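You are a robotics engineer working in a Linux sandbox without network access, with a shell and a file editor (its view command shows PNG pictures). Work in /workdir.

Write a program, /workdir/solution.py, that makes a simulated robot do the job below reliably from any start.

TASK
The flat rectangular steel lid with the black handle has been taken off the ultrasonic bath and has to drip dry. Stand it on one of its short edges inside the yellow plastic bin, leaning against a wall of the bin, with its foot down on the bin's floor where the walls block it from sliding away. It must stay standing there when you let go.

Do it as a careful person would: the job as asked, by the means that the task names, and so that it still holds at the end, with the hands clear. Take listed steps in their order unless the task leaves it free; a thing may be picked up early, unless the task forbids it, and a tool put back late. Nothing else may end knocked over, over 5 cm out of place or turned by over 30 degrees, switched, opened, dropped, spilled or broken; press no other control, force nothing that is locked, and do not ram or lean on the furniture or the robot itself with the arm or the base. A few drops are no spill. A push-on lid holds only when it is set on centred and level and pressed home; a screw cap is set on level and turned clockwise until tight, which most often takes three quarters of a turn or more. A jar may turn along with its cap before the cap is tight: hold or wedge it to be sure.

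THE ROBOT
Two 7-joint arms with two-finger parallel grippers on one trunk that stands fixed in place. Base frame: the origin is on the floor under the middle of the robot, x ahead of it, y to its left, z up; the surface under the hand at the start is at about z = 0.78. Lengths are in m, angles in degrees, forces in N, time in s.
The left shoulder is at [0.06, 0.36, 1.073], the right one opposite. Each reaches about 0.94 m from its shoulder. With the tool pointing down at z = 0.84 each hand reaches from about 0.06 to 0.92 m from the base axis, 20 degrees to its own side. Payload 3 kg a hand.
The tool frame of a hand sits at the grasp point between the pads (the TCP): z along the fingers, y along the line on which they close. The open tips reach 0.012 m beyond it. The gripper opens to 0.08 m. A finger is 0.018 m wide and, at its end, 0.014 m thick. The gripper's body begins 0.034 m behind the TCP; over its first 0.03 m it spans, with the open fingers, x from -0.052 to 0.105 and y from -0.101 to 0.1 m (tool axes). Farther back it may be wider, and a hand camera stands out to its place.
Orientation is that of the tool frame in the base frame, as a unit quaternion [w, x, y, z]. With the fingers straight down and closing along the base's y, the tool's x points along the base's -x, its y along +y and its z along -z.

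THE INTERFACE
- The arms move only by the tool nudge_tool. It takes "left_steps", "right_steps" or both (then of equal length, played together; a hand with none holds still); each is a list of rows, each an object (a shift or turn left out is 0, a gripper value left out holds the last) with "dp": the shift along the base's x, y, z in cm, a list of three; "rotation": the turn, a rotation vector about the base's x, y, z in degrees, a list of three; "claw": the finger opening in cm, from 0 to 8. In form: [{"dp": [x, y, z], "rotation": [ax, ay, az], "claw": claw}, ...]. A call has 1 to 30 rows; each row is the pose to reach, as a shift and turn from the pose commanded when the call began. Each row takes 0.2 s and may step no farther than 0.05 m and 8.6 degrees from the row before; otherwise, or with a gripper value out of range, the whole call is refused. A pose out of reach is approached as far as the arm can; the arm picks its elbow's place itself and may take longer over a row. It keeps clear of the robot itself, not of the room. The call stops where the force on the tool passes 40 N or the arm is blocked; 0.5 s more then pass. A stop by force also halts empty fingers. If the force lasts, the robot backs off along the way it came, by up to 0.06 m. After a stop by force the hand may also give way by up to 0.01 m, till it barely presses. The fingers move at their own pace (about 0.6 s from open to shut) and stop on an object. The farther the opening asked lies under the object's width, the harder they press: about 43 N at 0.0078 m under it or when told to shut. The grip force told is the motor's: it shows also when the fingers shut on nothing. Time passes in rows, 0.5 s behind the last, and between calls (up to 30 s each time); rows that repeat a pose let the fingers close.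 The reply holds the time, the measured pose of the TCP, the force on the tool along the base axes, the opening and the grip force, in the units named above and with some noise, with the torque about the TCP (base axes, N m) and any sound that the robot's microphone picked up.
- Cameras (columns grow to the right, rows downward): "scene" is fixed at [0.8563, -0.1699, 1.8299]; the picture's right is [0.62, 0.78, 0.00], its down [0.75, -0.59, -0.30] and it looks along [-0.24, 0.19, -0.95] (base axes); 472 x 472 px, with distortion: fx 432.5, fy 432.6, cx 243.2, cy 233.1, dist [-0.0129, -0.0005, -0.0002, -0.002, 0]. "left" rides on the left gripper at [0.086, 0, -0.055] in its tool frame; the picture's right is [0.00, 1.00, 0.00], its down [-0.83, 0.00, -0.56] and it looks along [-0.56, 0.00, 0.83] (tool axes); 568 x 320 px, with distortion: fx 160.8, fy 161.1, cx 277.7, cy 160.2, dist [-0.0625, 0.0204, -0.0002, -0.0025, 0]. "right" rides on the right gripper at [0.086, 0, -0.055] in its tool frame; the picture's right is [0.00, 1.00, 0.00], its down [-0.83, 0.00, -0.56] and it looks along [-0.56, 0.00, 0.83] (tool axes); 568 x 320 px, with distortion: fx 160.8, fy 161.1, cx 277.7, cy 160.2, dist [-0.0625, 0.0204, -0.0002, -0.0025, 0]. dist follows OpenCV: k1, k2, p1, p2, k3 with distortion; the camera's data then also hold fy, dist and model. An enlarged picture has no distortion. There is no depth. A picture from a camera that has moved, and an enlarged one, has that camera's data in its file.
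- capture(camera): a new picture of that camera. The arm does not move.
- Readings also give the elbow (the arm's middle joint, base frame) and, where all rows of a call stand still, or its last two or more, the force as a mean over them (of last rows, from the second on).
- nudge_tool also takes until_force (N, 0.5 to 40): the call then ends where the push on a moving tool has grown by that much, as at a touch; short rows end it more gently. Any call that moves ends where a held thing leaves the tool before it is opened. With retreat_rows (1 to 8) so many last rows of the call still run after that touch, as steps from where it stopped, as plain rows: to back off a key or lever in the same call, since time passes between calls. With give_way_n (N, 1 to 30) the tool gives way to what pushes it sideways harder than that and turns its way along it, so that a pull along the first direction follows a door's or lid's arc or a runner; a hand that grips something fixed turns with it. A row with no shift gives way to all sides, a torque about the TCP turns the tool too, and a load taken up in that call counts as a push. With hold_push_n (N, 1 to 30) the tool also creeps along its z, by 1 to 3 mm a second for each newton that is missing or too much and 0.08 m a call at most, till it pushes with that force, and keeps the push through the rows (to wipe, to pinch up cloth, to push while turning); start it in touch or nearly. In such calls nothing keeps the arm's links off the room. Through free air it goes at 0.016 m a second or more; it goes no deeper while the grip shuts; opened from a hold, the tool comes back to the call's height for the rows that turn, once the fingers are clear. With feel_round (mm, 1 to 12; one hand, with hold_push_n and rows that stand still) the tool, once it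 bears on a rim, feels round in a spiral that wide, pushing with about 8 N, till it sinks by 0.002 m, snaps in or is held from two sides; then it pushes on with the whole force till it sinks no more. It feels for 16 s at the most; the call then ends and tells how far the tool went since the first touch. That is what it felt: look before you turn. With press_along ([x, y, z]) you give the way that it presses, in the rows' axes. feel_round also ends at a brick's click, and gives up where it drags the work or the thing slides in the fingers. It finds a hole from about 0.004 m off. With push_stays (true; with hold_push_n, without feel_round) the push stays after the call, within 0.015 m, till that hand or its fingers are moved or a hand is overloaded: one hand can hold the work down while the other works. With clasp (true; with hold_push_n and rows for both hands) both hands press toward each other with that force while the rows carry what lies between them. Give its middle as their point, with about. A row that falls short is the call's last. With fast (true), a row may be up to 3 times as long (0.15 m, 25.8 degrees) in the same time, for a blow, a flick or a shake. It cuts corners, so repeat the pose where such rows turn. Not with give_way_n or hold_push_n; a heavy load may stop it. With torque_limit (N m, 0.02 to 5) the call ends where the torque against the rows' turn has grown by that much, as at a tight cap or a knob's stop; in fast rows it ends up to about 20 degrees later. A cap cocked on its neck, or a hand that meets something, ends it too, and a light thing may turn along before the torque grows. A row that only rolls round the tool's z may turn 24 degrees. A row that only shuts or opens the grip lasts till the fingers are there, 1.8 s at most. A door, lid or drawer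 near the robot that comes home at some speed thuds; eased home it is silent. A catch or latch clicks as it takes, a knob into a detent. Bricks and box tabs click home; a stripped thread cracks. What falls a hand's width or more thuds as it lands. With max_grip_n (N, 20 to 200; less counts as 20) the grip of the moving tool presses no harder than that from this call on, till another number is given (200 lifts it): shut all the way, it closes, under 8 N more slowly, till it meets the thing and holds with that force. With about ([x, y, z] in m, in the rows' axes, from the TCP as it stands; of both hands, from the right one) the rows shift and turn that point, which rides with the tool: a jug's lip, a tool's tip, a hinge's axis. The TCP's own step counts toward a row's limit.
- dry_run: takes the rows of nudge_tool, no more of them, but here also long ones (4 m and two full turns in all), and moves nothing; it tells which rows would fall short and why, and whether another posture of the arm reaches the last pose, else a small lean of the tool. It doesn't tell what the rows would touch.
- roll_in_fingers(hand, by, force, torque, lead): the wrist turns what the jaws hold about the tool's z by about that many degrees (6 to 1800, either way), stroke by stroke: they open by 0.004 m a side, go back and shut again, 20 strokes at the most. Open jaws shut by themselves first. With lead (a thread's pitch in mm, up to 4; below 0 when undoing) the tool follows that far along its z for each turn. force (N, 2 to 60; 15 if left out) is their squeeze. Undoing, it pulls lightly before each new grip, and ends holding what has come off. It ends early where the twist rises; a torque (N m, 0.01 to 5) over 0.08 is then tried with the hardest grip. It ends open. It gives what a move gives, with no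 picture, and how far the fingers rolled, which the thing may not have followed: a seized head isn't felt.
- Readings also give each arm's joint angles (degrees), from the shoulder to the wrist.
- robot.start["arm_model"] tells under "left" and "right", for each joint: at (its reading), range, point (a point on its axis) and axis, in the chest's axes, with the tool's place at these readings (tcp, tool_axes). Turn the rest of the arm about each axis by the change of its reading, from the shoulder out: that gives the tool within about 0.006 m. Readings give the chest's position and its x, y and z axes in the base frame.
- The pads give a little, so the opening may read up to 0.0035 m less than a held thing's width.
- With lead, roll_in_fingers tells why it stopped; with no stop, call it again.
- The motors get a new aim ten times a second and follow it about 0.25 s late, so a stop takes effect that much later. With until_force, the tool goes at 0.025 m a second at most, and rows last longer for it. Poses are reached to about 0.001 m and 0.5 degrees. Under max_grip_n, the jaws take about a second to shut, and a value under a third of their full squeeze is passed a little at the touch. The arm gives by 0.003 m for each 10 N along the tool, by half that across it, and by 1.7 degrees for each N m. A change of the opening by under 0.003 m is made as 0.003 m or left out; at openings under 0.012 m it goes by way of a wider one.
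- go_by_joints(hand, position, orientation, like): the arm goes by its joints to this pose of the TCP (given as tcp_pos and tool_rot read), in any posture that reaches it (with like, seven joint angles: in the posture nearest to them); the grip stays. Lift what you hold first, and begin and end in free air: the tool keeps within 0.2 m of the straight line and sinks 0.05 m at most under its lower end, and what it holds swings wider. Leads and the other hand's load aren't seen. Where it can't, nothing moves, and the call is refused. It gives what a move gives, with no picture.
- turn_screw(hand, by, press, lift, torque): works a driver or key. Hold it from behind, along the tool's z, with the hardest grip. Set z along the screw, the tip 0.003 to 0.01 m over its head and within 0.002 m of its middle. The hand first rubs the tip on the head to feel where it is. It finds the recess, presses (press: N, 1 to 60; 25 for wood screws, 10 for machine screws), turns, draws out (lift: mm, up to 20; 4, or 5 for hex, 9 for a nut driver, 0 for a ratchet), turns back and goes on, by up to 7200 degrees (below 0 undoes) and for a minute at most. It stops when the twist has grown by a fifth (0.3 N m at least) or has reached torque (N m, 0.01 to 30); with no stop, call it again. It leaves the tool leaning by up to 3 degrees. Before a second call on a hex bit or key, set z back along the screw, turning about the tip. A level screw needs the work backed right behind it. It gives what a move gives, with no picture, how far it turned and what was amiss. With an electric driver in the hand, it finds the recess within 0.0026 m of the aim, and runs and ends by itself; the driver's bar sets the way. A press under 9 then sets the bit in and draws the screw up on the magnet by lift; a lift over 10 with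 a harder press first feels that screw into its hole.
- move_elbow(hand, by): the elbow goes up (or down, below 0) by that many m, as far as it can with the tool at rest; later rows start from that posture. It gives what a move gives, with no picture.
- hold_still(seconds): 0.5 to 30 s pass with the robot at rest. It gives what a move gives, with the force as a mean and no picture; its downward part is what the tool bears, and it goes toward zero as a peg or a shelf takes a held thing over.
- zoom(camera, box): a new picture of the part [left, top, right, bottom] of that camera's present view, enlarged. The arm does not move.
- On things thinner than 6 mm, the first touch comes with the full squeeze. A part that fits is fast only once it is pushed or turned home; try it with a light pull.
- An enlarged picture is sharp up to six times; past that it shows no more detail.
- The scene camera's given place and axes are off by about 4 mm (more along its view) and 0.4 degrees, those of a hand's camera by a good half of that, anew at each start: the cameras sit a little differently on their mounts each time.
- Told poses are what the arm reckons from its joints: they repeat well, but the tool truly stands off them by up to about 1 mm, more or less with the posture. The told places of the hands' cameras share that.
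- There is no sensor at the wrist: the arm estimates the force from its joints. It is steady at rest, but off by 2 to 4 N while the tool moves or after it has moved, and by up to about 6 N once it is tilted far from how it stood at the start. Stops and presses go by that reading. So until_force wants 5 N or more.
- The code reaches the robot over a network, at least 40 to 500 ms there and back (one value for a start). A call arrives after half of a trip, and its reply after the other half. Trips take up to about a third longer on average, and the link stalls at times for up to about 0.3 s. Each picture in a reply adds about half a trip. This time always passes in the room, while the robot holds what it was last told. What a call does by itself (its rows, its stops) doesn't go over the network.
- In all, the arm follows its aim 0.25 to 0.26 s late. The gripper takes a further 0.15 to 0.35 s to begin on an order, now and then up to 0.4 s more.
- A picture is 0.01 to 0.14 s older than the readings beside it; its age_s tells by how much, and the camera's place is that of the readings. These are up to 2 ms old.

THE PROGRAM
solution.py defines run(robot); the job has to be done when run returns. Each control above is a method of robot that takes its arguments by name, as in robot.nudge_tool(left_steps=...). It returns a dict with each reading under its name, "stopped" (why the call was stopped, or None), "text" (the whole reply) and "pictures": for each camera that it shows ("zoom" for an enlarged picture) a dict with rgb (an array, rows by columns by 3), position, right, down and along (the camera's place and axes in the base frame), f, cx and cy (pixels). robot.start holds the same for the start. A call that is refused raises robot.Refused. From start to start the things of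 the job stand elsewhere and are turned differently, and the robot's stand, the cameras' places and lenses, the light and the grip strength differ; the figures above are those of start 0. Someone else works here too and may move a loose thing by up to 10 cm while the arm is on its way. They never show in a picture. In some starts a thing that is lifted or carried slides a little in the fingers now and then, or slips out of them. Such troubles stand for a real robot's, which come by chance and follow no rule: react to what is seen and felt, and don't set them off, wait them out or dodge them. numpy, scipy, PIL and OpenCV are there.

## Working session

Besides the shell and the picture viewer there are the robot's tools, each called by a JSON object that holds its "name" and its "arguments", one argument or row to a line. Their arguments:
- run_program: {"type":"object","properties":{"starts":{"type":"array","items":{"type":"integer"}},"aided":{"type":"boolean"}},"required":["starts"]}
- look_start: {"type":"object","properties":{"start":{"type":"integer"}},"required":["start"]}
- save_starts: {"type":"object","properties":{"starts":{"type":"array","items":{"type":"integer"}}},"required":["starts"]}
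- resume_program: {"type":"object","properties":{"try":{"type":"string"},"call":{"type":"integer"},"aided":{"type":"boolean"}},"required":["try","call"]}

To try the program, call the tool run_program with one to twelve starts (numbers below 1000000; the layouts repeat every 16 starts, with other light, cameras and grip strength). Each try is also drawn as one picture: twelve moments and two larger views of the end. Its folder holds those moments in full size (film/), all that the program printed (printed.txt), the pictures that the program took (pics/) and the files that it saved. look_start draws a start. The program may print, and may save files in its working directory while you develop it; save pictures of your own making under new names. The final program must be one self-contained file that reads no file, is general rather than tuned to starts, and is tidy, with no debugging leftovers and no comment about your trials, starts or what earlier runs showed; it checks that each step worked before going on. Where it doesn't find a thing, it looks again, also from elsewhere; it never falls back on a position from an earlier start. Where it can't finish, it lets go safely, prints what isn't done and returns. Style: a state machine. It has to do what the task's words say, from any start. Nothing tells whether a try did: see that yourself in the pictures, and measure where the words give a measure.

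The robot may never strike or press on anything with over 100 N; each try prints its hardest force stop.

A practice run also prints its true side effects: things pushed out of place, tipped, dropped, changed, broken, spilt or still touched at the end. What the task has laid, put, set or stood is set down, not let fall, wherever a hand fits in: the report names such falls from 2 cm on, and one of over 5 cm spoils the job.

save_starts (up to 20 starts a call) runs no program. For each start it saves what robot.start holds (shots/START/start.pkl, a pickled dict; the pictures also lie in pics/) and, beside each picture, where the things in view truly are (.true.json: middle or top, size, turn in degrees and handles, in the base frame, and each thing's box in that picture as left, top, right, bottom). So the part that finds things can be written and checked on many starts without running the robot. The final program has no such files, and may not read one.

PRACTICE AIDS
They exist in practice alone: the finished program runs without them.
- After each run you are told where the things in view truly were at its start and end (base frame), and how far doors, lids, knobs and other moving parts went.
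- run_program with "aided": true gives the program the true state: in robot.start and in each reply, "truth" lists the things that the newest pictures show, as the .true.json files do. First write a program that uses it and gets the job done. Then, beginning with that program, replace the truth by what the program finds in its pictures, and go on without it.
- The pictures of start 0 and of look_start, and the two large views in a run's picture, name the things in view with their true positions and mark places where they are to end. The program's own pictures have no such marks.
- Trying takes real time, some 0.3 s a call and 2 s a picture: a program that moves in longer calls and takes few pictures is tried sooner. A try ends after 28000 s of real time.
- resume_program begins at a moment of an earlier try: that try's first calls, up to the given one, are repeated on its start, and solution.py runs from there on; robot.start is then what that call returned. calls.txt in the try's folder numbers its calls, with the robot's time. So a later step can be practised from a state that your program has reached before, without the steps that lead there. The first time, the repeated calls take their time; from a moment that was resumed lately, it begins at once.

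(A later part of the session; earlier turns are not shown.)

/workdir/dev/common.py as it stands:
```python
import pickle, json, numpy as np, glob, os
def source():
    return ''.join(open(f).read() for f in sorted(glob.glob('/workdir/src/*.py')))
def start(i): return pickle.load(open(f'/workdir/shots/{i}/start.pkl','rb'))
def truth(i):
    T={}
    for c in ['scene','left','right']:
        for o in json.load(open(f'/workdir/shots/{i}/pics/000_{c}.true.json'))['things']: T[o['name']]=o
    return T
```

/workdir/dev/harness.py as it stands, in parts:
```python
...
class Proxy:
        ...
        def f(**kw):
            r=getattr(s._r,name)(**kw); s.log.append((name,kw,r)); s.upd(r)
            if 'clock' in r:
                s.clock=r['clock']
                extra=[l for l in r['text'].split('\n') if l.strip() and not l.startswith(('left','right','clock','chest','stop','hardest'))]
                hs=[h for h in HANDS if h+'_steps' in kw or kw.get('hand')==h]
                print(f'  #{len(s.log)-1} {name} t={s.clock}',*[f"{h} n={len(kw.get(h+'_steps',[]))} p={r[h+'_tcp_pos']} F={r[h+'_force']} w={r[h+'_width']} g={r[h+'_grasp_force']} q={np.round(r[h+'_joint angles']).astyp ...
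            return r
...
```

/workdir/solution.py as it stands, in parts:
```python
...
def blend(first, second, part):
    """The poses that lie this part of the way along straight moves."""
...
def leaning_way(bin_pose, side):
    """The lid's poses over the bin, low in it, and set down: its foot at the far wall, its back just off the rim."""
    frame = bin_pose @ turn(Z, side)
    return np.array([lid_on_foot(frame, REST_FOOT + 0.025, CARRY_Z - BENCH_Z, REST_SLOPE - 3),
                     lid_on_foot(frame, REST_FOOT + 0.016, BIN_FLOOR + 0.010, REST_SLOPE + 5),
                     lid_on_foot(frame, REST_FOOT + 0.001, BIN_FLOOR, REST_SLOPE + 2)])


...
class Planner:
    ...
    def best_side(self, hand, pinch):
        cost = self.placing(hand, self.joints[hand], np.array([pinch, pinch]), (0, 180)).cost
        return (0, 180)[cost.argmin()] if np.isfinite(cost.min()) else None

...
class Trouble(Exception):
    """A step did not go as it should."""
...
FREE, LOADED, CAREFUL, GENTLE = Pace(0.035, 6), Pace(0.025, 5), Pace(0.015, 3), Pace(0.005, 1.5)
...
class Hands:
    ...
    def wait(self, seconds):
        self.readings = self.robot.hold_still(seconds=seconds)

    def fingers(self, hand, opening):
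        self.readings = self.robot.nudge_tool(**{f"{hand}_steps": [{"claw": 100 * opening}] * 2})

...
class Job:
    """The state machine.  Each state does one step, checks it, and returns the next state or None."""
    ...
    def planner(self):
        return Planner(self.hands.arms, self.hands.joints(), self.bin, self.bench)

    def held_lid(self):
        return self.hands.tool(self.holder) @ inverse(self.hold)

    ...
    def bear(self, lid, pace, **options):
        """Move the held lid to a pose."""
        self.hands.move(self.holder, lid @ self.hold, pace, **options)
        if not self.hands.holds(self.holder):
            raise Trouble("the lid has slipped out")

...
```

```bash
cd /workdir; cut -c1-215 runs/012_start26/out.txt | grep -v 'fit_bin' | head -75
```

```text
STATE survey
  #1 go_by_joints t=2.0 left n=0 p=[0.5032, 0.3478, 1.1888] F=[0.5, -1.8, -1.0] w=0.08 g=0.0 q=[-26, -23, 23, 123, 9, 79, -5] like [0, 0, 0, 0, 0, 0, 0] ey=0.308 
  #2 go_by_joints t=3.8 right n=0 p=[0.4983, -0.2784, 1.1626] F=[1.4, 0.3, -0.7] w=0.08 g=0.1 q=[6, -20, 4, 126, 1, 75, 9] like [0, 0, 0, 0, 0, 0, 0]  
    #5 fit_lying_lid slr 0.88 0.85/0.85/0.95 [0.882, 0.147, 0.783] hd 127 sl 0.0  ERR [ 1.2 -3.8 -0.5] -0.1
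    #8 fit_lying_lid slr 0.83 0.80/0.79/0.90 [0.885, 0.153, 0.783] hd 127 sl -0.0  ERR [ 3.6  2.  -0.5] -0.3
STATE choose
STATE fetch
  #9 nudge_tool t=9.9 left n=2 p=[0.5029, 0.348, 1.189] F=[0.4, -0.4, -0.4] w=0.0 g=32.1 q=[-26, -23, 23, 123, 9, 79, -5]  ey=0.308 
  #10 go_by_joints t=12.6 left n=0 p=[0.7768, 0.1796, 0.8715] F=[0.2, -1.0, 1.0] w=0.0 g=32.1 q=[9, 41, 6, 94, -7, 31, 4] like [0, 0, 0, 0, 0, 0, 0] ey=0.310 
    #13 fit_lying_lid slr 0.84 0.86/0.75/0.91 [0.884, 0.151, 0.783] hd 127 sl 0.0  ERR [ 3.2  0.3 -0.5] -0.4
  #14 nudge_tool t=17.1 left n=6 p=[0.7943, 0.1762, 0.8037] F=[-0.5, 1.0, 1.0] w=0.0 g=31.8 q=[10, 51, 5, 86, -8, 28, 5]  ey=0.302 
  #15 nudge_tool t=19.0 left n=6 p=[0.7947, 0.1759, 0.7999] F=[-2.5, 1.1, 9.6] w=0.0 g=32.2 q=[10, 52, 5, 86, -8, 27, 5]  ey=0.302 
  #16 nudge_tool t=23.7 left n=20 p=[0.7097, 0.197, 0.7999] F=[4.7, -0.4, 8.6] w=0.0 g=31.6 q=[10, 40, 4, 110, -8, 15, 6]  ey=0.310 
  #17 nudge_tool t=25.6 left n=6 p=[0.6881, 0.2027, 0.8613] F=[1.1, -0.9, -0.6] w=0.0 g=32.5 q=[8, 29, 5, 117, -8, 19, 6]  ey=0.319 
  #18 nudge_tool t=27.9 left n=8 p=[0.688, 0.2023, 1.0809] F=[-1.5, -0.1, 0.4] w=0.0 g=31.9 q=[6, 9, 8, 110, -2, 46, 2]  ey=0.334 
  #19 go_by_joints t=29.7 left n=0 p=[0.5024, 0.3489, 1.1894] F=[0.9, 0.1, 0.2] w=0.0 g=32.2 q=[-25, -23, 22, 123, 9, 79, -5] like [1, 0, -1, 0, 0, 0, 0] ey=0.308 
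STATE survey
    #22 fit_lying_lid slr 0.91 0.89/0.91/0.93 [0.793, 0.172, 0.783] hd 127 sl 0.0  ERR [ 0.   0.2 -0.5] 0.1
    #25 fit_lying_lid slr 0.84 0.84/0.79/0.90 [0.796, 0.173, 0.783] hd 126 sl 0.0  ERR [ 3.3  1.  -0.5] -0.6
STATE choose
  PLAN left cost 1.82 gripz [0.0, 0.0, -1.0] meet [0.75, 0.09, 0.99] yaw -100 pinch [0.112, 0.065] dir [-1.0, 0.0] edge 0.672 cpu 1.8
STATE grasp
  #26 nudge_tool t=35.3 left n=2 p=[0.5028, 0.3487, 1.1892] F=[1.0, 0.6, -0.3] w=0.032 g=0.0 q=[-25, -23, 22, 123, 9, 79, -5]  ey=0.309 
  #27 go_by_joints t=38.3 left n=0 p=[0.7964, 0.1722, 0.875] F=[0.9, 1.0, -0.2] w=0.032 g=0.1 q=[12, 52, 4, 69, -4, 60, -37] like [0, 0, 0, 0, 0, 0, 0] ey=0.294 
    #30 fit_lying_lid slr 0.80 0.76/0.75/0.89 [0.796, 0.171, 0.783] hd -54 sl 0.0  ERR [ 3.  -0.9 -0.5] -0.7
  #31 nudge_tool t=40.4 left n=2 p=[0.7956, 0.1723, 0.8754] F=[0.1, 1.8, -0.1] w=0.032 g=0.0 q=[12, 51, 4, 69, -4, 60, -38]  ey=0.294 
  #32 nudge_tool t=43.9 left n=6 p=[0.7963, 0.1706, 0.8043] F=[0.9, 0.6, 1.7] w=0.032 g=0.0 q=[12, 58, 4, 67, -4, 54, -38]  ey=0.290 
    #35 fit_lying_lid slr 0.83 0.82/0.80/0.89 [0.796, 0.172, 0.783] hd -54 sl -0.0  ERR [ 2.8 -0.4 -0.5] -0.8
  #36 nudge_tool t=46.4 left n=2 p=[0.7962, 0.1707, 0.8045] F=[1.4, 0.1, 0.1] w=0.0074 g=44.1 q=[12, 59, 4, 67, -4, 55, -38]  ey=0.291 
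STATE lift
  #37 nudge_tool t=49.3 left n=11 p=[0.7963, 0.1715, 0.9502] F=[0.5, -0.5, -3.2] w=0.0074 g=44.0 q=[11, 47, 5, 66, -4, 67, -38]  ey=0.297 
  #38 nudge_tool t=52.3 left n=12 p=[0.7535, 0.1013, 1.0121] F=[0.8, 0.9, -3.2] w=0.007 g=43.9 q=[-6, 40, 28, 78, 15, 63, -91]  ey=0.348 
STATE hand_over
  #39 nudge_tool t=54.6 right n=2 p=[0.4982, -0.28, 1.1627] F=[-0.3, -0.5, 0.3] w=0.055 g=0.1 q=[6, -20, 4, 126, 1, 75, 9]   
    #42 fit_held_lid slr 0.78 0.85/0.66/0.85 [0.753, 0.093, 0.987] hd -100 sl 32.1 slid [6.  0.5 4.3] [-0.1 -1.7  0.1] ERR [-0.3 -3.8 -3.8] 0.0
  #43 go_by_joints t=58.2 right n=0 p=[0.7894, -0.0701, 1.0841] F=[-0.2, 1.4, -0.2] w=0.055 g=0.1 q=[6, 35, 10, 80, 60, 56, -9] like [-1, 0, 2, 0, -1, -1, 0]  
    #46 fit_held_lid slr 0.80 0.86/0.65/0.91 [0.753, 0.094, 0.988] hd -100 sl 31.9 slid [ 0.5  0.1 -1.4] [-0.1  0.2  0. ] ERR [ 0.  -2.4 -2.8] -0.0
  #47 nudge_tool t=60.6 right n=2 p=[0.7911, -0.0693, 1.084] F=[-0.2, 1.7, 0.2] w=0.055 g=0.1 q=[6, 35, 10, 80, 61, 56, -10]   
  #48 nudge_tool t=64.0 right n=6 p=[0.7999, -0.0102, 1.0478] F=[-0.4, 0.8, -0.3] w=0.055 g=0.1 q=[10, 42, 11, 73, 60, 51, -8]   
  #49 nudge_tool t=65.9 right n=2 p=[0.8003, -0.0103, 1.0483] F=[-0.2, 1.5, 1.9] w=0.0058 g=43.9 q=[10, 42, 11, 73, 60, 51, -8]   
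  #50 nudge_tool t=67.5 left n=2 p=[0.7536, 0.1008, 1.0124] F=[0.9, 0.0, -0.1] w=0.032 g=0.1 q=[-6, 40, 28, 78, 14, 63, -90]  ey=0.348 
  #51 nudge_tool t=69.3 left n=6 p=[0.7591, 0.1356, 1.0723] F=[0.4, 0.2, -2.4] w=0.032 g=0.0 q=[-8, 37, 28, 73, 15, 71, -90]  ey=0.358 
  #52 go_by_joints t=72.3 left n=0 p=[0.5034, 0.3488, 1.1889] F=[-1.0, 0.9, 0.7] w=0.032 g=0.1 q=[-25, -23, 22, 123, 9, 79, -5] like [1, 0, -1, 0, 0, 0, 0] ey=0.310 
STATE carry
  #56 nudge_tool t=78.1 right n=19 p=[0.6237, -0.2163, 1.0787] F=[0.5, -0.6, -2.5] w=0.0058 g=44.1 q=[92, 21, -74, 114, 157, -15, -36]   
STATE lower
    #59 fit_held_lid slr 0.77 0.80/0.67/0.86 [0.721, -0.16, 1.008] hd 174 sl 38.2 slid [0.9 0.5 3.2] [ 0.4 -0.4  0.3] ERR [ 2.5 -0.4 -0.9] -0.6
  #60 nudge_tool t=80.5 right n=2 p=[0.6196, -0.2194, 1.0786] F=[1.2, -0.1, -2.4] w=0.0058 g=43.8 q=[95, 20, -76, 115, 156, -14, -36]   
    #63 fit_held_lid slr 0.75 0.78/0.65/0.84 [0.718, -0.162, 1.006] hd 175 sl 38.1 slid [-0.7 -0.9  3.2] [-0.3  0.   0. ] ERR [ 4.7 -1.9 -3.6] -0.8
  #64 nudge_tool t=86.9 right n=9 p=[0.6505, -0.223, 0.9763] F=[1.6, -0.7, -2.0] w=0.0058 g=43.8 q=[59, 25, -40, 109, 156, -13, -38]   
    #67 fit_held_lid slr 0.82 0.80/0.80/0.86 [0.736, -0.165, 0.892] hd 175 sl 45.9 slid [-0.5 -0.4 -1.8] [ 0.2  0.2 -0.3] ERR [ 1.6 -1.4 -3.7] -0.5
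  #68 nudge_tool t=90.3 right n=6 p=[0.6574, -0.2207, 0.9564] F=[-0.3, 0.9, -0.5] w=0.0058 g=43.9 q=[64, 30, -45, 111, 149, -8, -25]   
    #71 fit_held_lid slr 0.79 0.78/0.70/0.91 [0.746, -0.164, 0.872] hd 175 sl 44.0 slid [-0.7 -0.   1.8] [ 0.  -0.1 -1.7] ERR [ 1.7 -2.3 -5.7] 0.1
STATE release
  #72 nudge_tool t=93.5 right n=2 p=[0.6578, -0.2205, 0.9569] F=[0.3, 2.3, 0.1] w=0.0547 g=0.0 q=[65, 30, -46, 111, 149, -8, -25]   
  #73 nudge_tool t=95.3 right n=6 p=[0.6069, -0.2164, 1.0046] F=[0.6, -0.1, -1.2] w=0.0547 g=0.0 q=[85, 22, -60, 121, 139, -11, -15]   
  #74 nudge_tool t=96.8 right n=4 p=[0.6065, -0.2166, 1.0804] F=[2.0, 0.9, -1.2] w=0.0547 g=0.0 q=[77, 10, -52, 116, 137, -24, -22]   
  #75 go_by_joints t=100.9 right n=0 p=[0.4981, -0.2799, 1.1629] F=[-1.1, 0.3, -0.1] w=0.0547 g=0.1 q=[7, -20, 3, 126, 1, 75, 9] like [1, 0, -1, 0, 0, 0, 0]  
STATE check
  #76 hold_still t=103.6   
    #79 fit_lid slr 0.85 0.84/0.84/0.86 [0.746, -0.164, 0.866] hd 175 sl 42.2  ERR [ 1.6 -1.5 -6.5] -0.2
Done: the lid stands in the bin.
```

```bash
cd /workdir; cat src/*.py dev/harness.py > solution.py; cat > dev/summ.py <<'E'
import sys,glob,re
for d in sorted(glob.glob('/workdir/runs/'+sys.argv[1])):
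    t=open(d+'/out.txt').read(); L=t.split('\n')
    ey=max(map(float,re.findall(r'ey=([\d.]+)',t)))
    def sc(name): 
        v=[float(x) for x in re.findall(name+r' \w+ ([\d.]+)',t)]; return v
    st=None; S={}
    for l in L:
        if l.startswith('STATE'): st=l.split()[1]
        m=re.search(r'(fit_\w+) \w+ ([\d.]+)',l)
        if m and st not in('survey','carry'): S.setdefault(m[1][4:8],[]).append(float(m[2]))
    slid=[np for np in re.findall(r'slid \[([^\]]*)\] \[([^\]]*)\]',t)]
    ms=max([max(abs(float(x)) for x in a.split()) for a,b in slid],default=0); mr=max([max(abs(float(x)) for x in b.split()) for a,b in slid],default=0)
    F=max(sum(float(x)**2 for x in f.split(','))**.5 for f in re.findall(r'F=\[([^\]]*)\]',t))
    g=re.findall(r'w=0.00[5-9]\d* g=([\d.]+)',t)
    print(d.split('/')[-1],f'ey {ey:.3f} F {F:.0f} g {g[0] if g else None} slid {ms:.0f}mm {mr:.0f}deg',{k:min(v) for k,v in S.items()},re.findall(r'PLAN (\w)\w+ cost ([\d.]+)',t),'LEANT' if 'leant' in t else '','STOP' if 'force stop' in t else '','FETCH' if 'fetch' in t else '')
E
```

```text
(no output)
```

{"name": "run_program", "arguments": {
  "starts": [25,28,29,32,33,34,35,36,37,38,39,40],
  "aided": true
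}}

```text
start 25: the program ran to its end; ended at 84 s after 62 calls; force stops 0; side effects: none; picture: runs/013_start25/film.png
truly, at the start (base frame, m): bath lid middle [0.677, 0.088, 0.796], turned -4.0 degrees; parts bin middle [0.755, -0.162, 0.842], turned 170.0 degrees; tester probe middle [0.977, 0.33, 1.089], slid to 0.0 (shut 0.0, open 0.11); valve spring middle [0.672, -0.349, 0.805], turned -90.0 degrees; engine valve middle [0.73, -0.349, 0.835], turned -90.0 degrees; valve spring middle [0.672, -0.391, 0.805], turned -50.0 degrees
truly, at the end (base frame, m): bath lid middle [0.732, -0.16, 0.882], turned -10.0 degrees; parts bin middle [0.755, -0.162, 0.842], turned 170.0 degrees; valve spring middle [0.672, -0.349, 0.805], turned -90.0 degrees; valve spring middle [0.672, -0.391, 0.805], turned -50.0 degrees; valve spring middle [0.672, -0.433, 0.805], turned -10.0 degrees; engine valve middle [0.73, -0.349, 0.835], turned -90.0 degrees; engine valve middle [0.73, -0.391, 0.835], turned -90.0 degrees; valve spring middle [0.672, -0.475, 0.805], turned 30.0 degrees; engine valve middle [0.73, -0.433, 0.835], turned -90.0 degrees
truly, parts that move: tester probe slides from 0 (shut) to 110 (open) mm: 0 at the start, 0 to 0 on the way, 0 at the end; measure button slides from 0 (shut) to 4 (open) mm: -0 at the start, -0 to -0 on the way, -0 at the end; air pressure selector turns from -45 (shut) to 45 (open) degrees: 45 at the start, 45 to 45 on the way, 45 at the end; air valve lever turns from 0 (shut) to 90 (open) degrees: 0 at the start, 0 to 0 on the way, 0 at the end; blow-off stop button slides from 0 (shut) to 4 (open) mm: -0 at the start, -0 to -0 on the way, -0 at the end; blow-off start button slides from 0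 (shut) to 4 (open) mm: -0 at the start, -0 to -0 on the way, -0 at the end
Done: the lid stands in the bin.

start 28: the program ran to its end; ended at 66 s after 62 calls; force stops 0; side effects: none; picture: runs/013_start28/film.png
truly, at the start (base frame, m): bath lid middle [0.739, 0.288, 0.796], turned 3.0 degrees; parts bin middle [0.759, 0.036, 0.842], turned 128.0 degrees; valve spring middle [0.722, -0.306, 0.805], turned -90.0 degrees; engine valve middle [0.78, -0.306, 0.835], turned -90.0 degrees; lab beaker middle [0.78, 0.47, 0.827], turned -90.0 degrees; valve spring middle [0.722, -0.348, 0.805], turned -50.0 degrees; engine valve middle [0.78, -0.348, 0.835], turned -90.0 degrees
truly, at the end (base frame, m): bath lid middle [0.744, 0.053, 0.882], turned -52.0 degrees; parts bin middle [0.759, 0.036, 0.842], turned 128.0 degrees; valve spring middle [0.722, -0.306, 0.805], turned -90.0 degrees; valve spring middle [0.722, -0.348, 0.805], turned -50.0 degrees; valve spring middle [0.722, -0.39, 0.805], turned -10.0 degrees; valve spring middle [0.722, -0.432, 0.805], turned 30.0 degrees
truly, parts that move: tester probe slides from 0 (shut) to 110 (open) mm: 0 at the start, 0 to 0 on the way, 0 at the end; rinse water lever turns from 0 (shut) to 80 (open) degrees: 0 at the start, 0 to 0 on the way, 0 at the end; air valve lever turns from 0 (shut) to 90 (open) degrees: 0 at the start, 0 to 0 on the way, 0 at the end; measure button slides from 0 (shut) to 4 (open) mm: -0 at the start, -0 to -0 on the way, -0 at the end
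Done: the lid stands in the bin.

start 29: the program ran to its end; ended at 98 s after 84 calls; force stops 0; side effects: none; picture: runs/013_start29/film.png
truly, at the start (base frame, m): bath lid middle [0.791, 0.061, 0.796], turned -4.0 degrees; parts bin middle [0.833, -0.168, 0.842], turned 76.0 degrees; valve spring middle [0.744, -0.38, 0.805], turned -90.0 degrees; valve spring middle [0.744, -0.422, 0.805], turned -50.0 degrees; valve spring middle [0.744, -0.464, 0.805], turned -10.0 degrees; engine valve middle [0.802, -0.38, 0.835], turned -90.0 degrees; tester probe middle [1.077, 0.33, 1.089], slid to 0.0 (shut 0.0, open 0.11); engine valve middle [0.802, -0.422, 0.835], turned -90.0 degrees; valve spring middle [0.744, -0.506, 0.805], turned 30.0 degrees
truly, at the end (base frame, m): bath lid middle [0.824, -0.188, 0.882], turned 76.0 degrees; parts bin middle [0.833, -0.167, 0.842], turned 76.0 degrees; valve spring middle [0.744, -0.38, 0.805], turned -90.0 degrees
truly, parts that move: tester probe slides from 0 (shut) to 110 (open) mm: 0 at the start, 0 to 0 on the way, 0 at the end; air pressure selector turns from -45 (shut) to 45 (open) degrees: 45 at the start, 45 to 45 on the way, 45 at the end; air valve lever turns from 0 (shut) to 90 (open) degrees: 0 at the start, 0 to 0 on the way, 0 at the end; measure button slides from 0 (shut) to 4 (open) mm: -0 at the start, -0 to -0 on the way, -0 at the end; blow-off stop button slides from 0 (shut) to 4 (open) mm: -0 at the start, -0 to -0 on the way, -0 at the end; blow-off start button slides from 0 (shut) to 4 (open) mm: -0 at the start, -0 to -0 on the way, -0 at the end
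Setback in lift: the left hand did not arrive: stopped in row 11 (left hand): the held thi | Done: the lid stands in the bin.

start 32: the program ran to its end; ended at 107 s after 77 calls; force stops 0; side effects: none; picture: runs/013_start32/film.png
truly, at the start (base frame, m): bath lid middle [0.763, 0.251, 0.796], turned -154.0 degrees; parts bin middle [0.744, -0.153, 0.842], turned 51.0 degrees
truly, at the end (base frame, m): bath lid middle [0.732, -0.171, 0.882], turned -129.0 degrees; parts bin middle [0.745, -0.152, 0.842], turned 51.0 degrees; valve spring middle [0.722, -0.35, 0.805], turned -90.0 degrees; valve spring middle [0.722, -0.392, 0.805], turned -50.0 degrees; valve spring middle [0.722, -0.434, 0.805], turned -10.0 degrees
truly, parts that move: measure button slides from 0 (shut) to 4 (open) mm: -0 at the start, -0 to -0 on the way, -0 at the end; tester probe slides from 0 (shut) to 110 (open) mm: 0 at the start, 0 to 0 on the way, 0 at the end; air valve lever turns from 0 (shut) to 90 (open) degrees: 0 at the start, 0 to 0 on the way, 0 at the end; rinse water lever turns from 0 (shut) to 80 (open) degrees: 0 at the start, 0 to 0 on the way, 0 at the end; air pressure selector turns from -45 (shut) to 45 (open) degrees: 45 at the start, 45 to 45 on the way, 45 at the end; blow-off stop button slides from 0 (shut) to 4 (open) mm: -0 at the start, -0 to -0 on the way, -0 at the end
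Setback in grasp: the lid is no longer where it lay | Done: the lid stands in the bin.

start 33: the program ran to its end; ended at 71 s after 62 calls; force stops 0; side effects: none; picture: runs/013_start33/film.png
truly, at the start (base frame, m): bath lid middle [0.829, 0.206, 0.796], turned 113.0 degrees; parts bin middle [0.854, -0.134, 0.842], turned 45.0 degrees
truly, at the end (base frame, m): bath lid middle [0.838, -0.15, 0.882], turned 45.0 degrees; parts bin middle [0.854, -0.134, 0.842], turned 45.0 degrees; valve spring middle [0.722, -0.416, 0.805], turned -90.0 degrees
truly, parts that move: measure button slides from 0 (shut) to 4 (open) mm: -0 at the start, -0 to -0 on the way, -0 at the end; air valve lever turns from 0 (shut) to 90 (open) degrees: 0 at the start, 0 to 0 on the way, 0 at the end; tester probe slides from 0 (shut) to 110 (open) mm: 0 at the start, 0 to 0 on the way, 0 at the end; air pressure selector turns from -45 (shut) to 45 (open) degrees: 45 at the start, 45 to 45 on the way, 45 at the end; blow-off hood turns from 0 (shut) to 105 (open) degrees: -0 at the start, -0 to -0 on the way, -0 at the end; blow-off stop button slides from 0 (shut) to 4 (open) mm: -0 at the start, -0 to -0 on the way, -0 at the end; blow-off start button slides from 0 (shut) to 4 (open) mm: -0 at the start, -0 to -0 on the way, -0 at the end
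Done: the lid stands in the bin.

start 34: the program ran to its end; ended at 96 s after 85 calls; force stops 0; side effects: none; picture: runs/013_start34/film.png
truly, at the start (base frame, m): bath lid middle [0.895, 0.192, 0.796], turned -6.0 degrees; parts bin middle [0.854, -0.095, 0.842], turned 76.0 degrees; valve spring middle [0.67, -0.33, 0.805], turned -90.0 degrees; engine valve middle [0.728, -0.33, 0.835], turned -90.0 degrees; valve spring middle [0.67, -0.372, 0.805], turned -50.0 degrees; engine valve middle [0.728, -0.372, 0.835], turned -90.0 degrees; valve spring middle [0.67, -0.414, 0.805], turned -10.0 degrees
truly, at the end (base frame, m): bath lid middle [0.848, -0.117, 0.882], turned 76.0 degrees; parts bin middle [0.854, -0.095, 0.842], turned 76.0 degrees; valve spring middle [0.67, -0.33, 0.805], turned -90.0 degrees; valve spring middle [0.67, -0.372, 0.805], turned -50.0 degrees; valve spring middle [0.67, -0.414, 0.805], turned -10.0 degrees; engine valve middle [0.728, -0.33, 0.835], turned -90.0 degrees; engine valve middle [0.728, -0.372, 0.835], turned -90.0 degrees; valve spring middle [0.67, -0.456, 0.805], turned 30.0 degrees; engine valve middle [0.728, -0.414, 0.835], turned -90.0 degrees
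truly, parts that move: air valve lever turns from 0 (shut) to 90 (open) degrees: 0 at the start, 0 to 0 on the way, 0 at the end; tester probe slides from 0 (shut) to 110 (open) mm: 0 at the start, 0 to 0 on the way, 0 at the end; air pressure selector turns from -45 (shut) to 45 (open) degrees: 45 at the start, 45 to 45 on the way, 45 at the end; measure button slides from 0 (shut) to 4 (open) mm: -0 at the start, -0 to -0 on the way, -0 at the end; blow-off hood turns from 0 (shut) to 105 (open) degrees: -0 at the start, -0 to -0 on the way, -0 at the end; blow-off stop button slides from 0 (shut) to 4 (open) mm: -0 at the start, -0 to -0 on the way, -0 at the end; blow-off start button slides from 0 (shut) to 4 (open) mm: -0 at the start, -0 to -0 on the way, -0 at the end
Setback in lift: the left hand did not arrive: stopped in row 6 (left hand): the held thin | Done: the lid stands in the bin.

start 35: the program ran to its end; ended at 77 s after 62 calls; force stops 0; side effects: none; picture: runs/013_start35/film.png
truly, at the start (base frame, m): bath lid middle [0.741, 0.333, 0.796], turned -6.0 degrees; parts bin middle [0.82, -0.016, 0.842], turned 140.0 degrees; valve spring middle [0.722, -0.22, 0.805], turned -90.0 degrees; valve spring middle [0.722, -0.262, 0.805], turned -50.0 degrees; engine valve middle [0.78, -0.22, 0.835], turned -90.0 degrees; valve spring middle [0.722, -0.304, 0.805], turned -10.0 degrees; engine valve middle [0.78, -0.262, 0.835], turned -90.0 degrees; engine valve middle [0.78, -0.304, 0.835], turned -90.0 degrees; valve spring middle [0.722, -0.346, 0.805], turned 30.0 degrees; long steel tray middle [0.75, -0.32, 0.791], turned -90.0 degrees; engine valve middle [0.78, -0.346, 0.835], turned -90.0 degrees; lab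 beaker middle [0.78, 0.57, 0.827], turned -90.0 degrees
truly, at the end (base frame, m): bath lid middle [0.803, -0.003, 0.882], turned 140.0 degrees; parts bin middle [0.821, -0.017, 0.842], turned 140.0 degrees; valve spring middle [0.722, -0.262, 0.805], turned -50.0 degrees; valve spring middle [0.722, -0.304, 0.805], turned -10.0 degrees; valve spring middle [0.722, -0.22, 0.805], turned -90.0 degrees; valve spring middle [0.722, -0.346, 0.805], turned 30.0 degrees
truly, parts that move: measure button slides from 0 (shut) to 4 (open) mm: -0 at the start, -0 to -0 on the way, -0 at the end; tester probe slides from 0 (shut) to 110 (open) mm: 0 at the start, 0 to 0 on the way, 0 at the end; air valve lever turns from 0 (shut) to 90 (open) degrees: 0 at the start, 0 to 0 on the way, 0 at the end; rinse water lever turns from 0 (shut) to 80 (open) degrees: 0 at the start, 0 to 0 on the way, 0 at the end; air pressure selector turns from -45 (shut) to 45 (open) degrees: 45 at the start, 45 to 45 on the way, 45 at the end
Done: the lid stands in the bin.

start 36: the program ran to its end; ended at 86 s after 62 calls; force stops 0; side effects: none; picture: runs/013_start36/film.png
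truly, at the start (base frame, m): bath lid middle [0.742, 0.259, 0.796], turned -96.0 degrees; parts bin middle [0.808, -0.105, 0.842], turned -111.0 degrees; valve spring middle [0.722, -0.282, 0.805], turned -90.0 degrees; valve spring middle [0.722, -0.324, 0.805], turned -50.0 degrees; engine valve middle [0.78, -0.282, 0.835], turned -90.0 degrees; valve spring middle [0.722, -0.366, 0.805], turned -10.0 degrees; engine valve middle [0.78, -0.324, 0.835], turned -90.0 degrees; valve spring middle [0.722, -0.408, 0.805], turned 30.0 degrees; engine valve middle [0.78, -0.366, 0.835], turned -90.0 degrees
truly, at the end (base frame, m): bath lid middle [0.802, -0.123, 0.882], turned -111.0 degrees; parts bin middle [0.809, -0.101, 0.842], turned -111.0 degrees; valve spring middle [0.722, -0.282, 0.805], turned -90.0 degrees; valve spring middle [0.722, -0.324, 0.805], turned -50.0 degrees; valve spring middle [0.722, -0.366, 0.805], turned -10.0 degrees; valve spring middle [0.722, -0.408, 0.805], turned 30.0 degrees
truly, parts that move: tester probe slides from 0 (shut) to 110 (open) mm: 0 at the start, 0 to 0 on the way, 0 at the end; air valve lever turns from 0 (shut) to 90 (open) degrees: 0 at the start, 0 to 0 on the way, 0 at the end; air pressure selector turns from -45 (shut) to 45 (open) degrees: 45 at the start, 45 to 45 on the way, 45 at the end; measure button slides from 0 (shut) to 4 (open) mm: -0 at the start, -0 to -0 on the way, -0 at the end; blow-off hood turns from 0 (shut) to 105 (open) degrees: -0 at the start, -0 to -0 on the way, -0 at the end; blow-off stop button slides from 0 (shut) to 4 (open) mm: -0 at the start, -0 to -0 on the way, -0 at the end; blow-off start button slides from 0 (shut) to 4 (open) mm: -0 at the start, -0 to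 -0 on the way, -0 at the end
Done: the lid stands in the bin.

start 37: the program ran to its end; ended at 91 s after 85 calls; force stops 0; side effects: none; picture: runs/013_start37/film.png
truly, at the start (base frame, m): bath lid middle [0.766, 0.263, 0.796], turned -26.0 degrees; parts bin middle [0.865, -0.022, 0.842], turned 106.0 degrees; valve spring middle [0.722, -0.279, 0.805], turned -90.0 degrees; tester probe middle [1.027, 0.28, 1.089], slid to 0.0 (shut 0.0, open 0.11); engine valve middle [0.78, -0.279, 0.835], turned -90.0 degrees; valve spring middle [0.722, -0.321, 0.805], turned -50.0 degrees
truly, at the end (base frame, m): bath lid middle [0.853, -0.002, 0.882], turned -74.0 degrees; parts bin middle [0.865, -0.022, 0.842], turned 106.0 degrees; valve spring middle [0.722, -0.279, 0.805], turned -90.0 degrees; valve spring middle [0.722, -0.321, 0.805], turned -50.0 degrees; valve spring middle [0.722, -0.363, 0.805], turned -10.0 degrees; valve spring middle [0.722, -0.405, 0.805], turned 30.0 degrees
truly, parts that move: tester probe slides from 0 (shut) to 110 (open) mm: 0 at the start, 0 to 0 on the way, 0 at the end; measure button slides from 0 (shut) to 4 (open) mm: -0 at the start, -0 to -0 on the way, -0 at the end; air valve lever turns from 0 (shut) to 90 (open) degrees: 0 at the start, 0 to 0 on the way, 0 at the end; rinse water lever turns from 0 (shut) to 80 (open) degrees: 0 at the start, 0 to 0 on the way, 0 at the end; air pressure selector turns from -45 (shut) to 45 (open) degrees: 45 at the start, 45 to 45 on the way, 45 at the end
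Setback in lift: the left hand did not arrive: stopped in row 5 (left hand): the held thin | Done: the lid stands in the bin.

start 38: the program ran to its end; ended at 94 s after 62 calls; force stops 0; side effects: none; picture: runs/013_start38/film.png
truly, at the start (base frame, m): bath lid middle [0.707, 0.297, 0.796], turned -3.0 degrees; parts bin middle [0.732, 0.05, 0.842], turned 107.0 degrees; lab beaker middle [0.73, 0.52, 0.827], turned -90.0 degrees; valve spring middle [0.672, -0.227, 0.805], turned -90.0 degrees; tester probe middle [0.977, 0.33, 1.089], slid to 0.0 (shut 0.0, open 0.11); engine valve middle [0.73, -0.227, 0.835], turned -90.0 degrees; valve spring middle [0.672, -0.269, 0.805], turned -50.0 degrees; engine valve middle [0.73, -0.269, 0.835], turned -90.0 degrees; valve spring middle [0.672, -0.311, 0.805], turned -10.0 degrees
truly, at the end (base frame, m): bath lid middle [0.738, 0.028, 0.882], turned -73.0 degrees; parts bin middle [0.732, 0.05, 0.842], turned 107.0 degrees; valve spring middle [0.672, -0.269, 0.805], turned -50.0 degrees; valve spring middle [0.672, -0.311, 0.805], turned -10.0 degrees; valve spring middle [0.672, -0.227, 0.805], turned -90.0 degrees; valve spring middle [0.672, -0.353, 0.805], turned 30.0 degrees; engine valve middle [0.73, -0.269, 0.835], turned -90.0 degrees; engine valve middle [0.73, -0.311, 0.835], turned -90.0 degrees; engine valve middle [0.73, -0.227, 0.835], turned -90.0 degrees; engine valve middle [0.73, -0.353, 0.835], turned -90.0 degrees; long steel tray middle [0.7, -0.327, 0.791], turned -90.0 degrees
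truly, parts that move: tester probe slides from 0 (shut) to 110 (open) mm: 0 at the start, 0 to 0 on the way, 0 at the end; measure button slides from 0 (shut) to 4 (open) mm: -0 at the start, -0 to -0 on the way, -0 at the end; air valve lever turns from 0 (shut) to 90 (open) degrees: 0 at the start, 0 to 0 on the way, 0 at the end; rinse water lever turns from 0 (shut) to 80 (open) degrees: 0 at the start, 0 to 0 on the way, 0 at the end; air pressure selector turns from -45 (shut) to 45 (open) degrees: 45 at the start, 45 to 45 on the way, 45 at the end; blow-off hood turns from 0 (shut) to 105 (open) degrees: -0 at the start, -0 to -0 on the way, -0 at the end
Done: the lid stands in the bin.

start 39: the program ran to its end; ended at 83 s after 61 calls; force stops 0; side effects: none; picture: runs/013_start39/film.png
truly, at the start (base frame, m): bath lid middle [0.874, 0.094, 0.796], turned 10.0 degrees; parts bin middle [0.802, -0.139, 0.842], turned 92.0 degrees; valve spring middle [0.684, -0.38, 0.805], turned -90.0 degrees; valve spring middle [0.684, -0.422, 0.805], turned -50.0 degrees; engine valve middle [0.742, -0.38, 0.835], turned -90.0 degrees; valve spring middle [0.684, -0.464, 0.805], turned -10.0 degrees; engine valve middle [0.742, -0.422, 0.835], turned -90.0 degrees; valve spring middle [0.684, -0.506, 0.805], turned 30.0 degrees; engine valve middle [0.742, -0.464, 0.835], turned -90.0 degrees; long steel tray middle [0.712, -0.48, 0.791], turned -90.0 degrees
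truly, at the end (base frame, m): bath lid middle [0.794, -0.117, 0.882], turned -88.0 degrees; parts bin middle [0.802, -0.139, 0.842], turned 92.0 degrees; valve spring middle [0.684, -0.38, 0.805], turned -90.0 degrees; valve spring middle [0.684, -0.422, 0.805], turned -50.0 degrees; engine valve middle [0.742, -0.38, 0.835], turned -90.0 degrees; valve spring middle [0.684, -0.464, 0.805], turned -10.0 degrees
truly, parts that move: measure button slides from 0 (shut) to 4 (open) mm: -0 at the start, -0 to -0 on the way, -0 at the end; air valve lever turns from 0 (shut) to 90 (open) degrees: 0 at the start, 0 to 0 on the way, 0 at the end; air pressure selector turns from -45 (shut) to 45 (open) degrees: 45 at the start, 45 to 45 on the way, 45 at the end; tester probe slides from 0 (shut) to 110 (open) mm: 0 at the start, 0 to 0 on the way, 0 at the end; blow-off hood turns from 0 (shut) to 105 (open) degrees: -0 at the start, -0 to -0 on the way, -0 at the end
Done: the lid stands in the bin.

start 40: the program ran to its end; ended at 83 s after 62 calls; force stops 0; side effects: none; picture: runs/013_start40/film.png
truly, at the start (base frame, m): bath lid middle [0.723, 0.248, 0.796], turned -68.0 degrees; parts bin middle [0.825, -0.113, 0.842], turned -10.0 degrees; valve spring middle [0.722, -0.286, 0.805], turned -90.0 degrees; valve spring middle [0.722, -0.328, 0.805], turned -50.0 degrees; engine valve middle [0.78, -0.286, 0.835], turned -90.0 degrees; valve spring middle [0.722, -0.37, 0.805], turned -10.0 degrees; engine valve middle [0.78, -0.328, 0.835], turned -90.0 degrees
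truly, at the end (base frame, m): bath lid middle [0.803, -0.108, 0.882], turned 170.0 degrees; parts bin middle [0.825, -0.113, 0.842], turned -10.0 degrees; valve spring middle [0.722, -0.286, 0.805], turned -90.0 degrees; valve spring middle [0.722, -0.328, 0.805], turned -50.0 degrees; valve spring middle [0.722, -0.37, 0.805], turned -10.0 degrees; valve spring middle [0.722, -0.412, 0.805], turned 30.0 degrees
truly, parts that move: measure button slides from 0 (shut) to 4 (open) mm: -0 at the start, -0 to -0 on the way, -0 at the end; tester probe slides from 0 (shut) to 110 (open) mm: 0 at the start, 0 to 0 on the way, 0 at the end; air valve lever turns from 0 (shut) to 90 (open) degrees: 0 at the start, 0 to 0 on the way, 0 at the end; air pressure selector turns from -45 (shut) to 45 (open) degrees: 45 at the start, 45 to 45 on the way, 45 at the end; blow-off stop button slides from 0 (shut) to 4 (open) mm: -0 at the start, -0 to -0 on the way, -0 at the end
Done: the lid stands in the bin.
```

```bash
cd /workdir; python dev/summ.py '013_*'; python -c "
from PIL import Image
im=Image.open('runs/013_start36/film.png'); print(im.size)
w,h=im.size; im.crop((0,int(h*0.58),w,h)).resize((w*2//3,int(h*.42*2/3))).save('pics/z.png')"
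```

```text
013_start25 ey 0.316 F 5 g 40.8 slid 4mm 2deg {'lyin': 0.83, 'held': 0.66, 'bin': 0.71, 'lid': 0.79} [('l', '1.15')]   
013_start28 ey 0.362 F 5 g 35.7 slid 5mm 1deg {'lyin': 0.85, 'held': 0.71, 'bin': 0.81, 'lid': 0.84} [('l', '3.31')]   
013_start29 ey 0.309 F 4 g 27.8 slid 4mm 1deg {'lyin': 0.84, 'held': 0.82, 'bin': 0.73, 'lid': 0.85} [('l', '2.72'), ('l', '2.73')]   
013_start32 ey 0.347 F 3 g 39.5 slid 4mm 1deg {'lyin': 0.27, 'held': 0.82, 'bin': 0.76, 'lid': 0.85} [('l', '1.77'), ('l', '1.39')]   
013_start33 ey 0.347 F 5 g 42.3 slid 2mm 1deg {'lyin': 0.87, 'held': 0.8, 'bin': 0.71, 'lid': 0.87} [('l', '2.16')]   
013_start34 ey 0.318 F 5 g 22.2 slid 2mm 2deg {'lyin': 0.77, 'held': 0.77, 'bin': 0.66, 'lid': 0.83} [('l', '4.35'), ('l', '4.37')]   
013_start35 ey 0.347 F 5 g 35.0 slid 4mm 1deg {'lyin': 0.87, 'held': 0.81, 'bin': 0.82, 'lid': 0.8} [('l', '3.27')]   
013_start36 ey 0.345 F 5 g 29.9 slid 2mm 1deg {'lyin': 0.86, 'held': 0.81, 'bin': 0.81, 'lid': 0.82} [('l', '1.91')]   
013_start37 ey 0.353 F 4 g 38.8 slid 8mm 7deg {'lyin': 0.71, 'held': 0.79, 'bin': 0.82, 'lid': 0.84} [('l', '2.89'), ('l', '3.29')]   
013_start38 ey 0.356 F 3 g 36.7 slid 2mm 1deg {'lyin': 0.83, 'held': 0.84, 'bin': 0.77, 'lid': 0.87} [('l', '3.05')]   
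013_start39 ey 0.332 F 4 g 42.9 slid 5mm 1deg {'lyin': 0.82, 'held': 0.74, 'bin': 0.79, 'lid': 0.8} [('l', '3.50')]   
013_start40 ey 0.347 F 9 g 43.2 slid 2mm 1deg {'lyin': 0.85, 'held': 0.85, 'bin': 0.81, 'lid': 0.83} [('l', '1.65')]   
(1280, 1000)
```

View /workdir/pics/z.png

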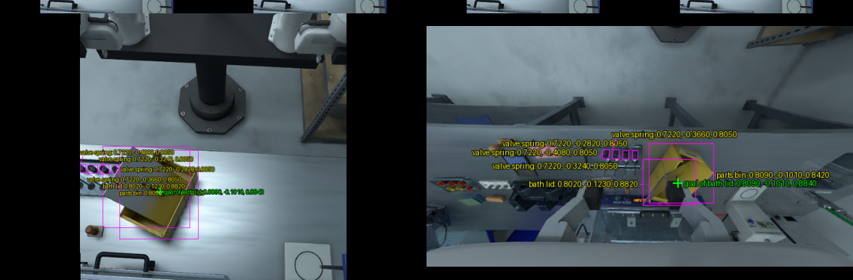

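```bash
cd /workdir; cat > dev/force_drop.py <<'E'

_carry=Job.carry; _n=[0]
def carry(self):
    _n[0]+=1
    if _n[0]>1: return _carry(self)
    parts=PARTS; k=int(round(self.hands.robot.start['left_tcp_pos'][0]*1e4))
    part=parts[k%len(parts)]
    side=self.planner().best_side(self.holder,self.hold)
    self.bear(blend(self.held_lid(),leaning_way(self.bin,side)[0],part),LOADED)
    self.hands.fingers(self.holder,0.04); self.hands.wait(1); self.hands.fingers(self.holder,0.0)
    raise Trouble(f'injected drop at {part}')
Job.carry=carry
E
(cat src/*.py dev/harness.py; echo 'PARTS=[0.3,0.6,1.0]'; cat dev/force_drop.py) > solution.py; python -c "
import sys; sys.path.insert(0,'dev')
from common import *
print([(i,[0.3,0.6,1.0][int(round(start(i)['left_tcp_pos'][0]*1e4))%3]) for i in range(16)])"
```

```text
[(0, 0.3), (1, 0.3), (2, 1.0), (3, 1.0), (4, 1.0), (5, 1.0), (6, 0.3), (7, 0.3), (8, 1.0), (9, 0.6), (10, 0.3), (11, 0.3), (12, 0.3), (13, 0.6), (14, 0.3), (15, 0.3)]
```

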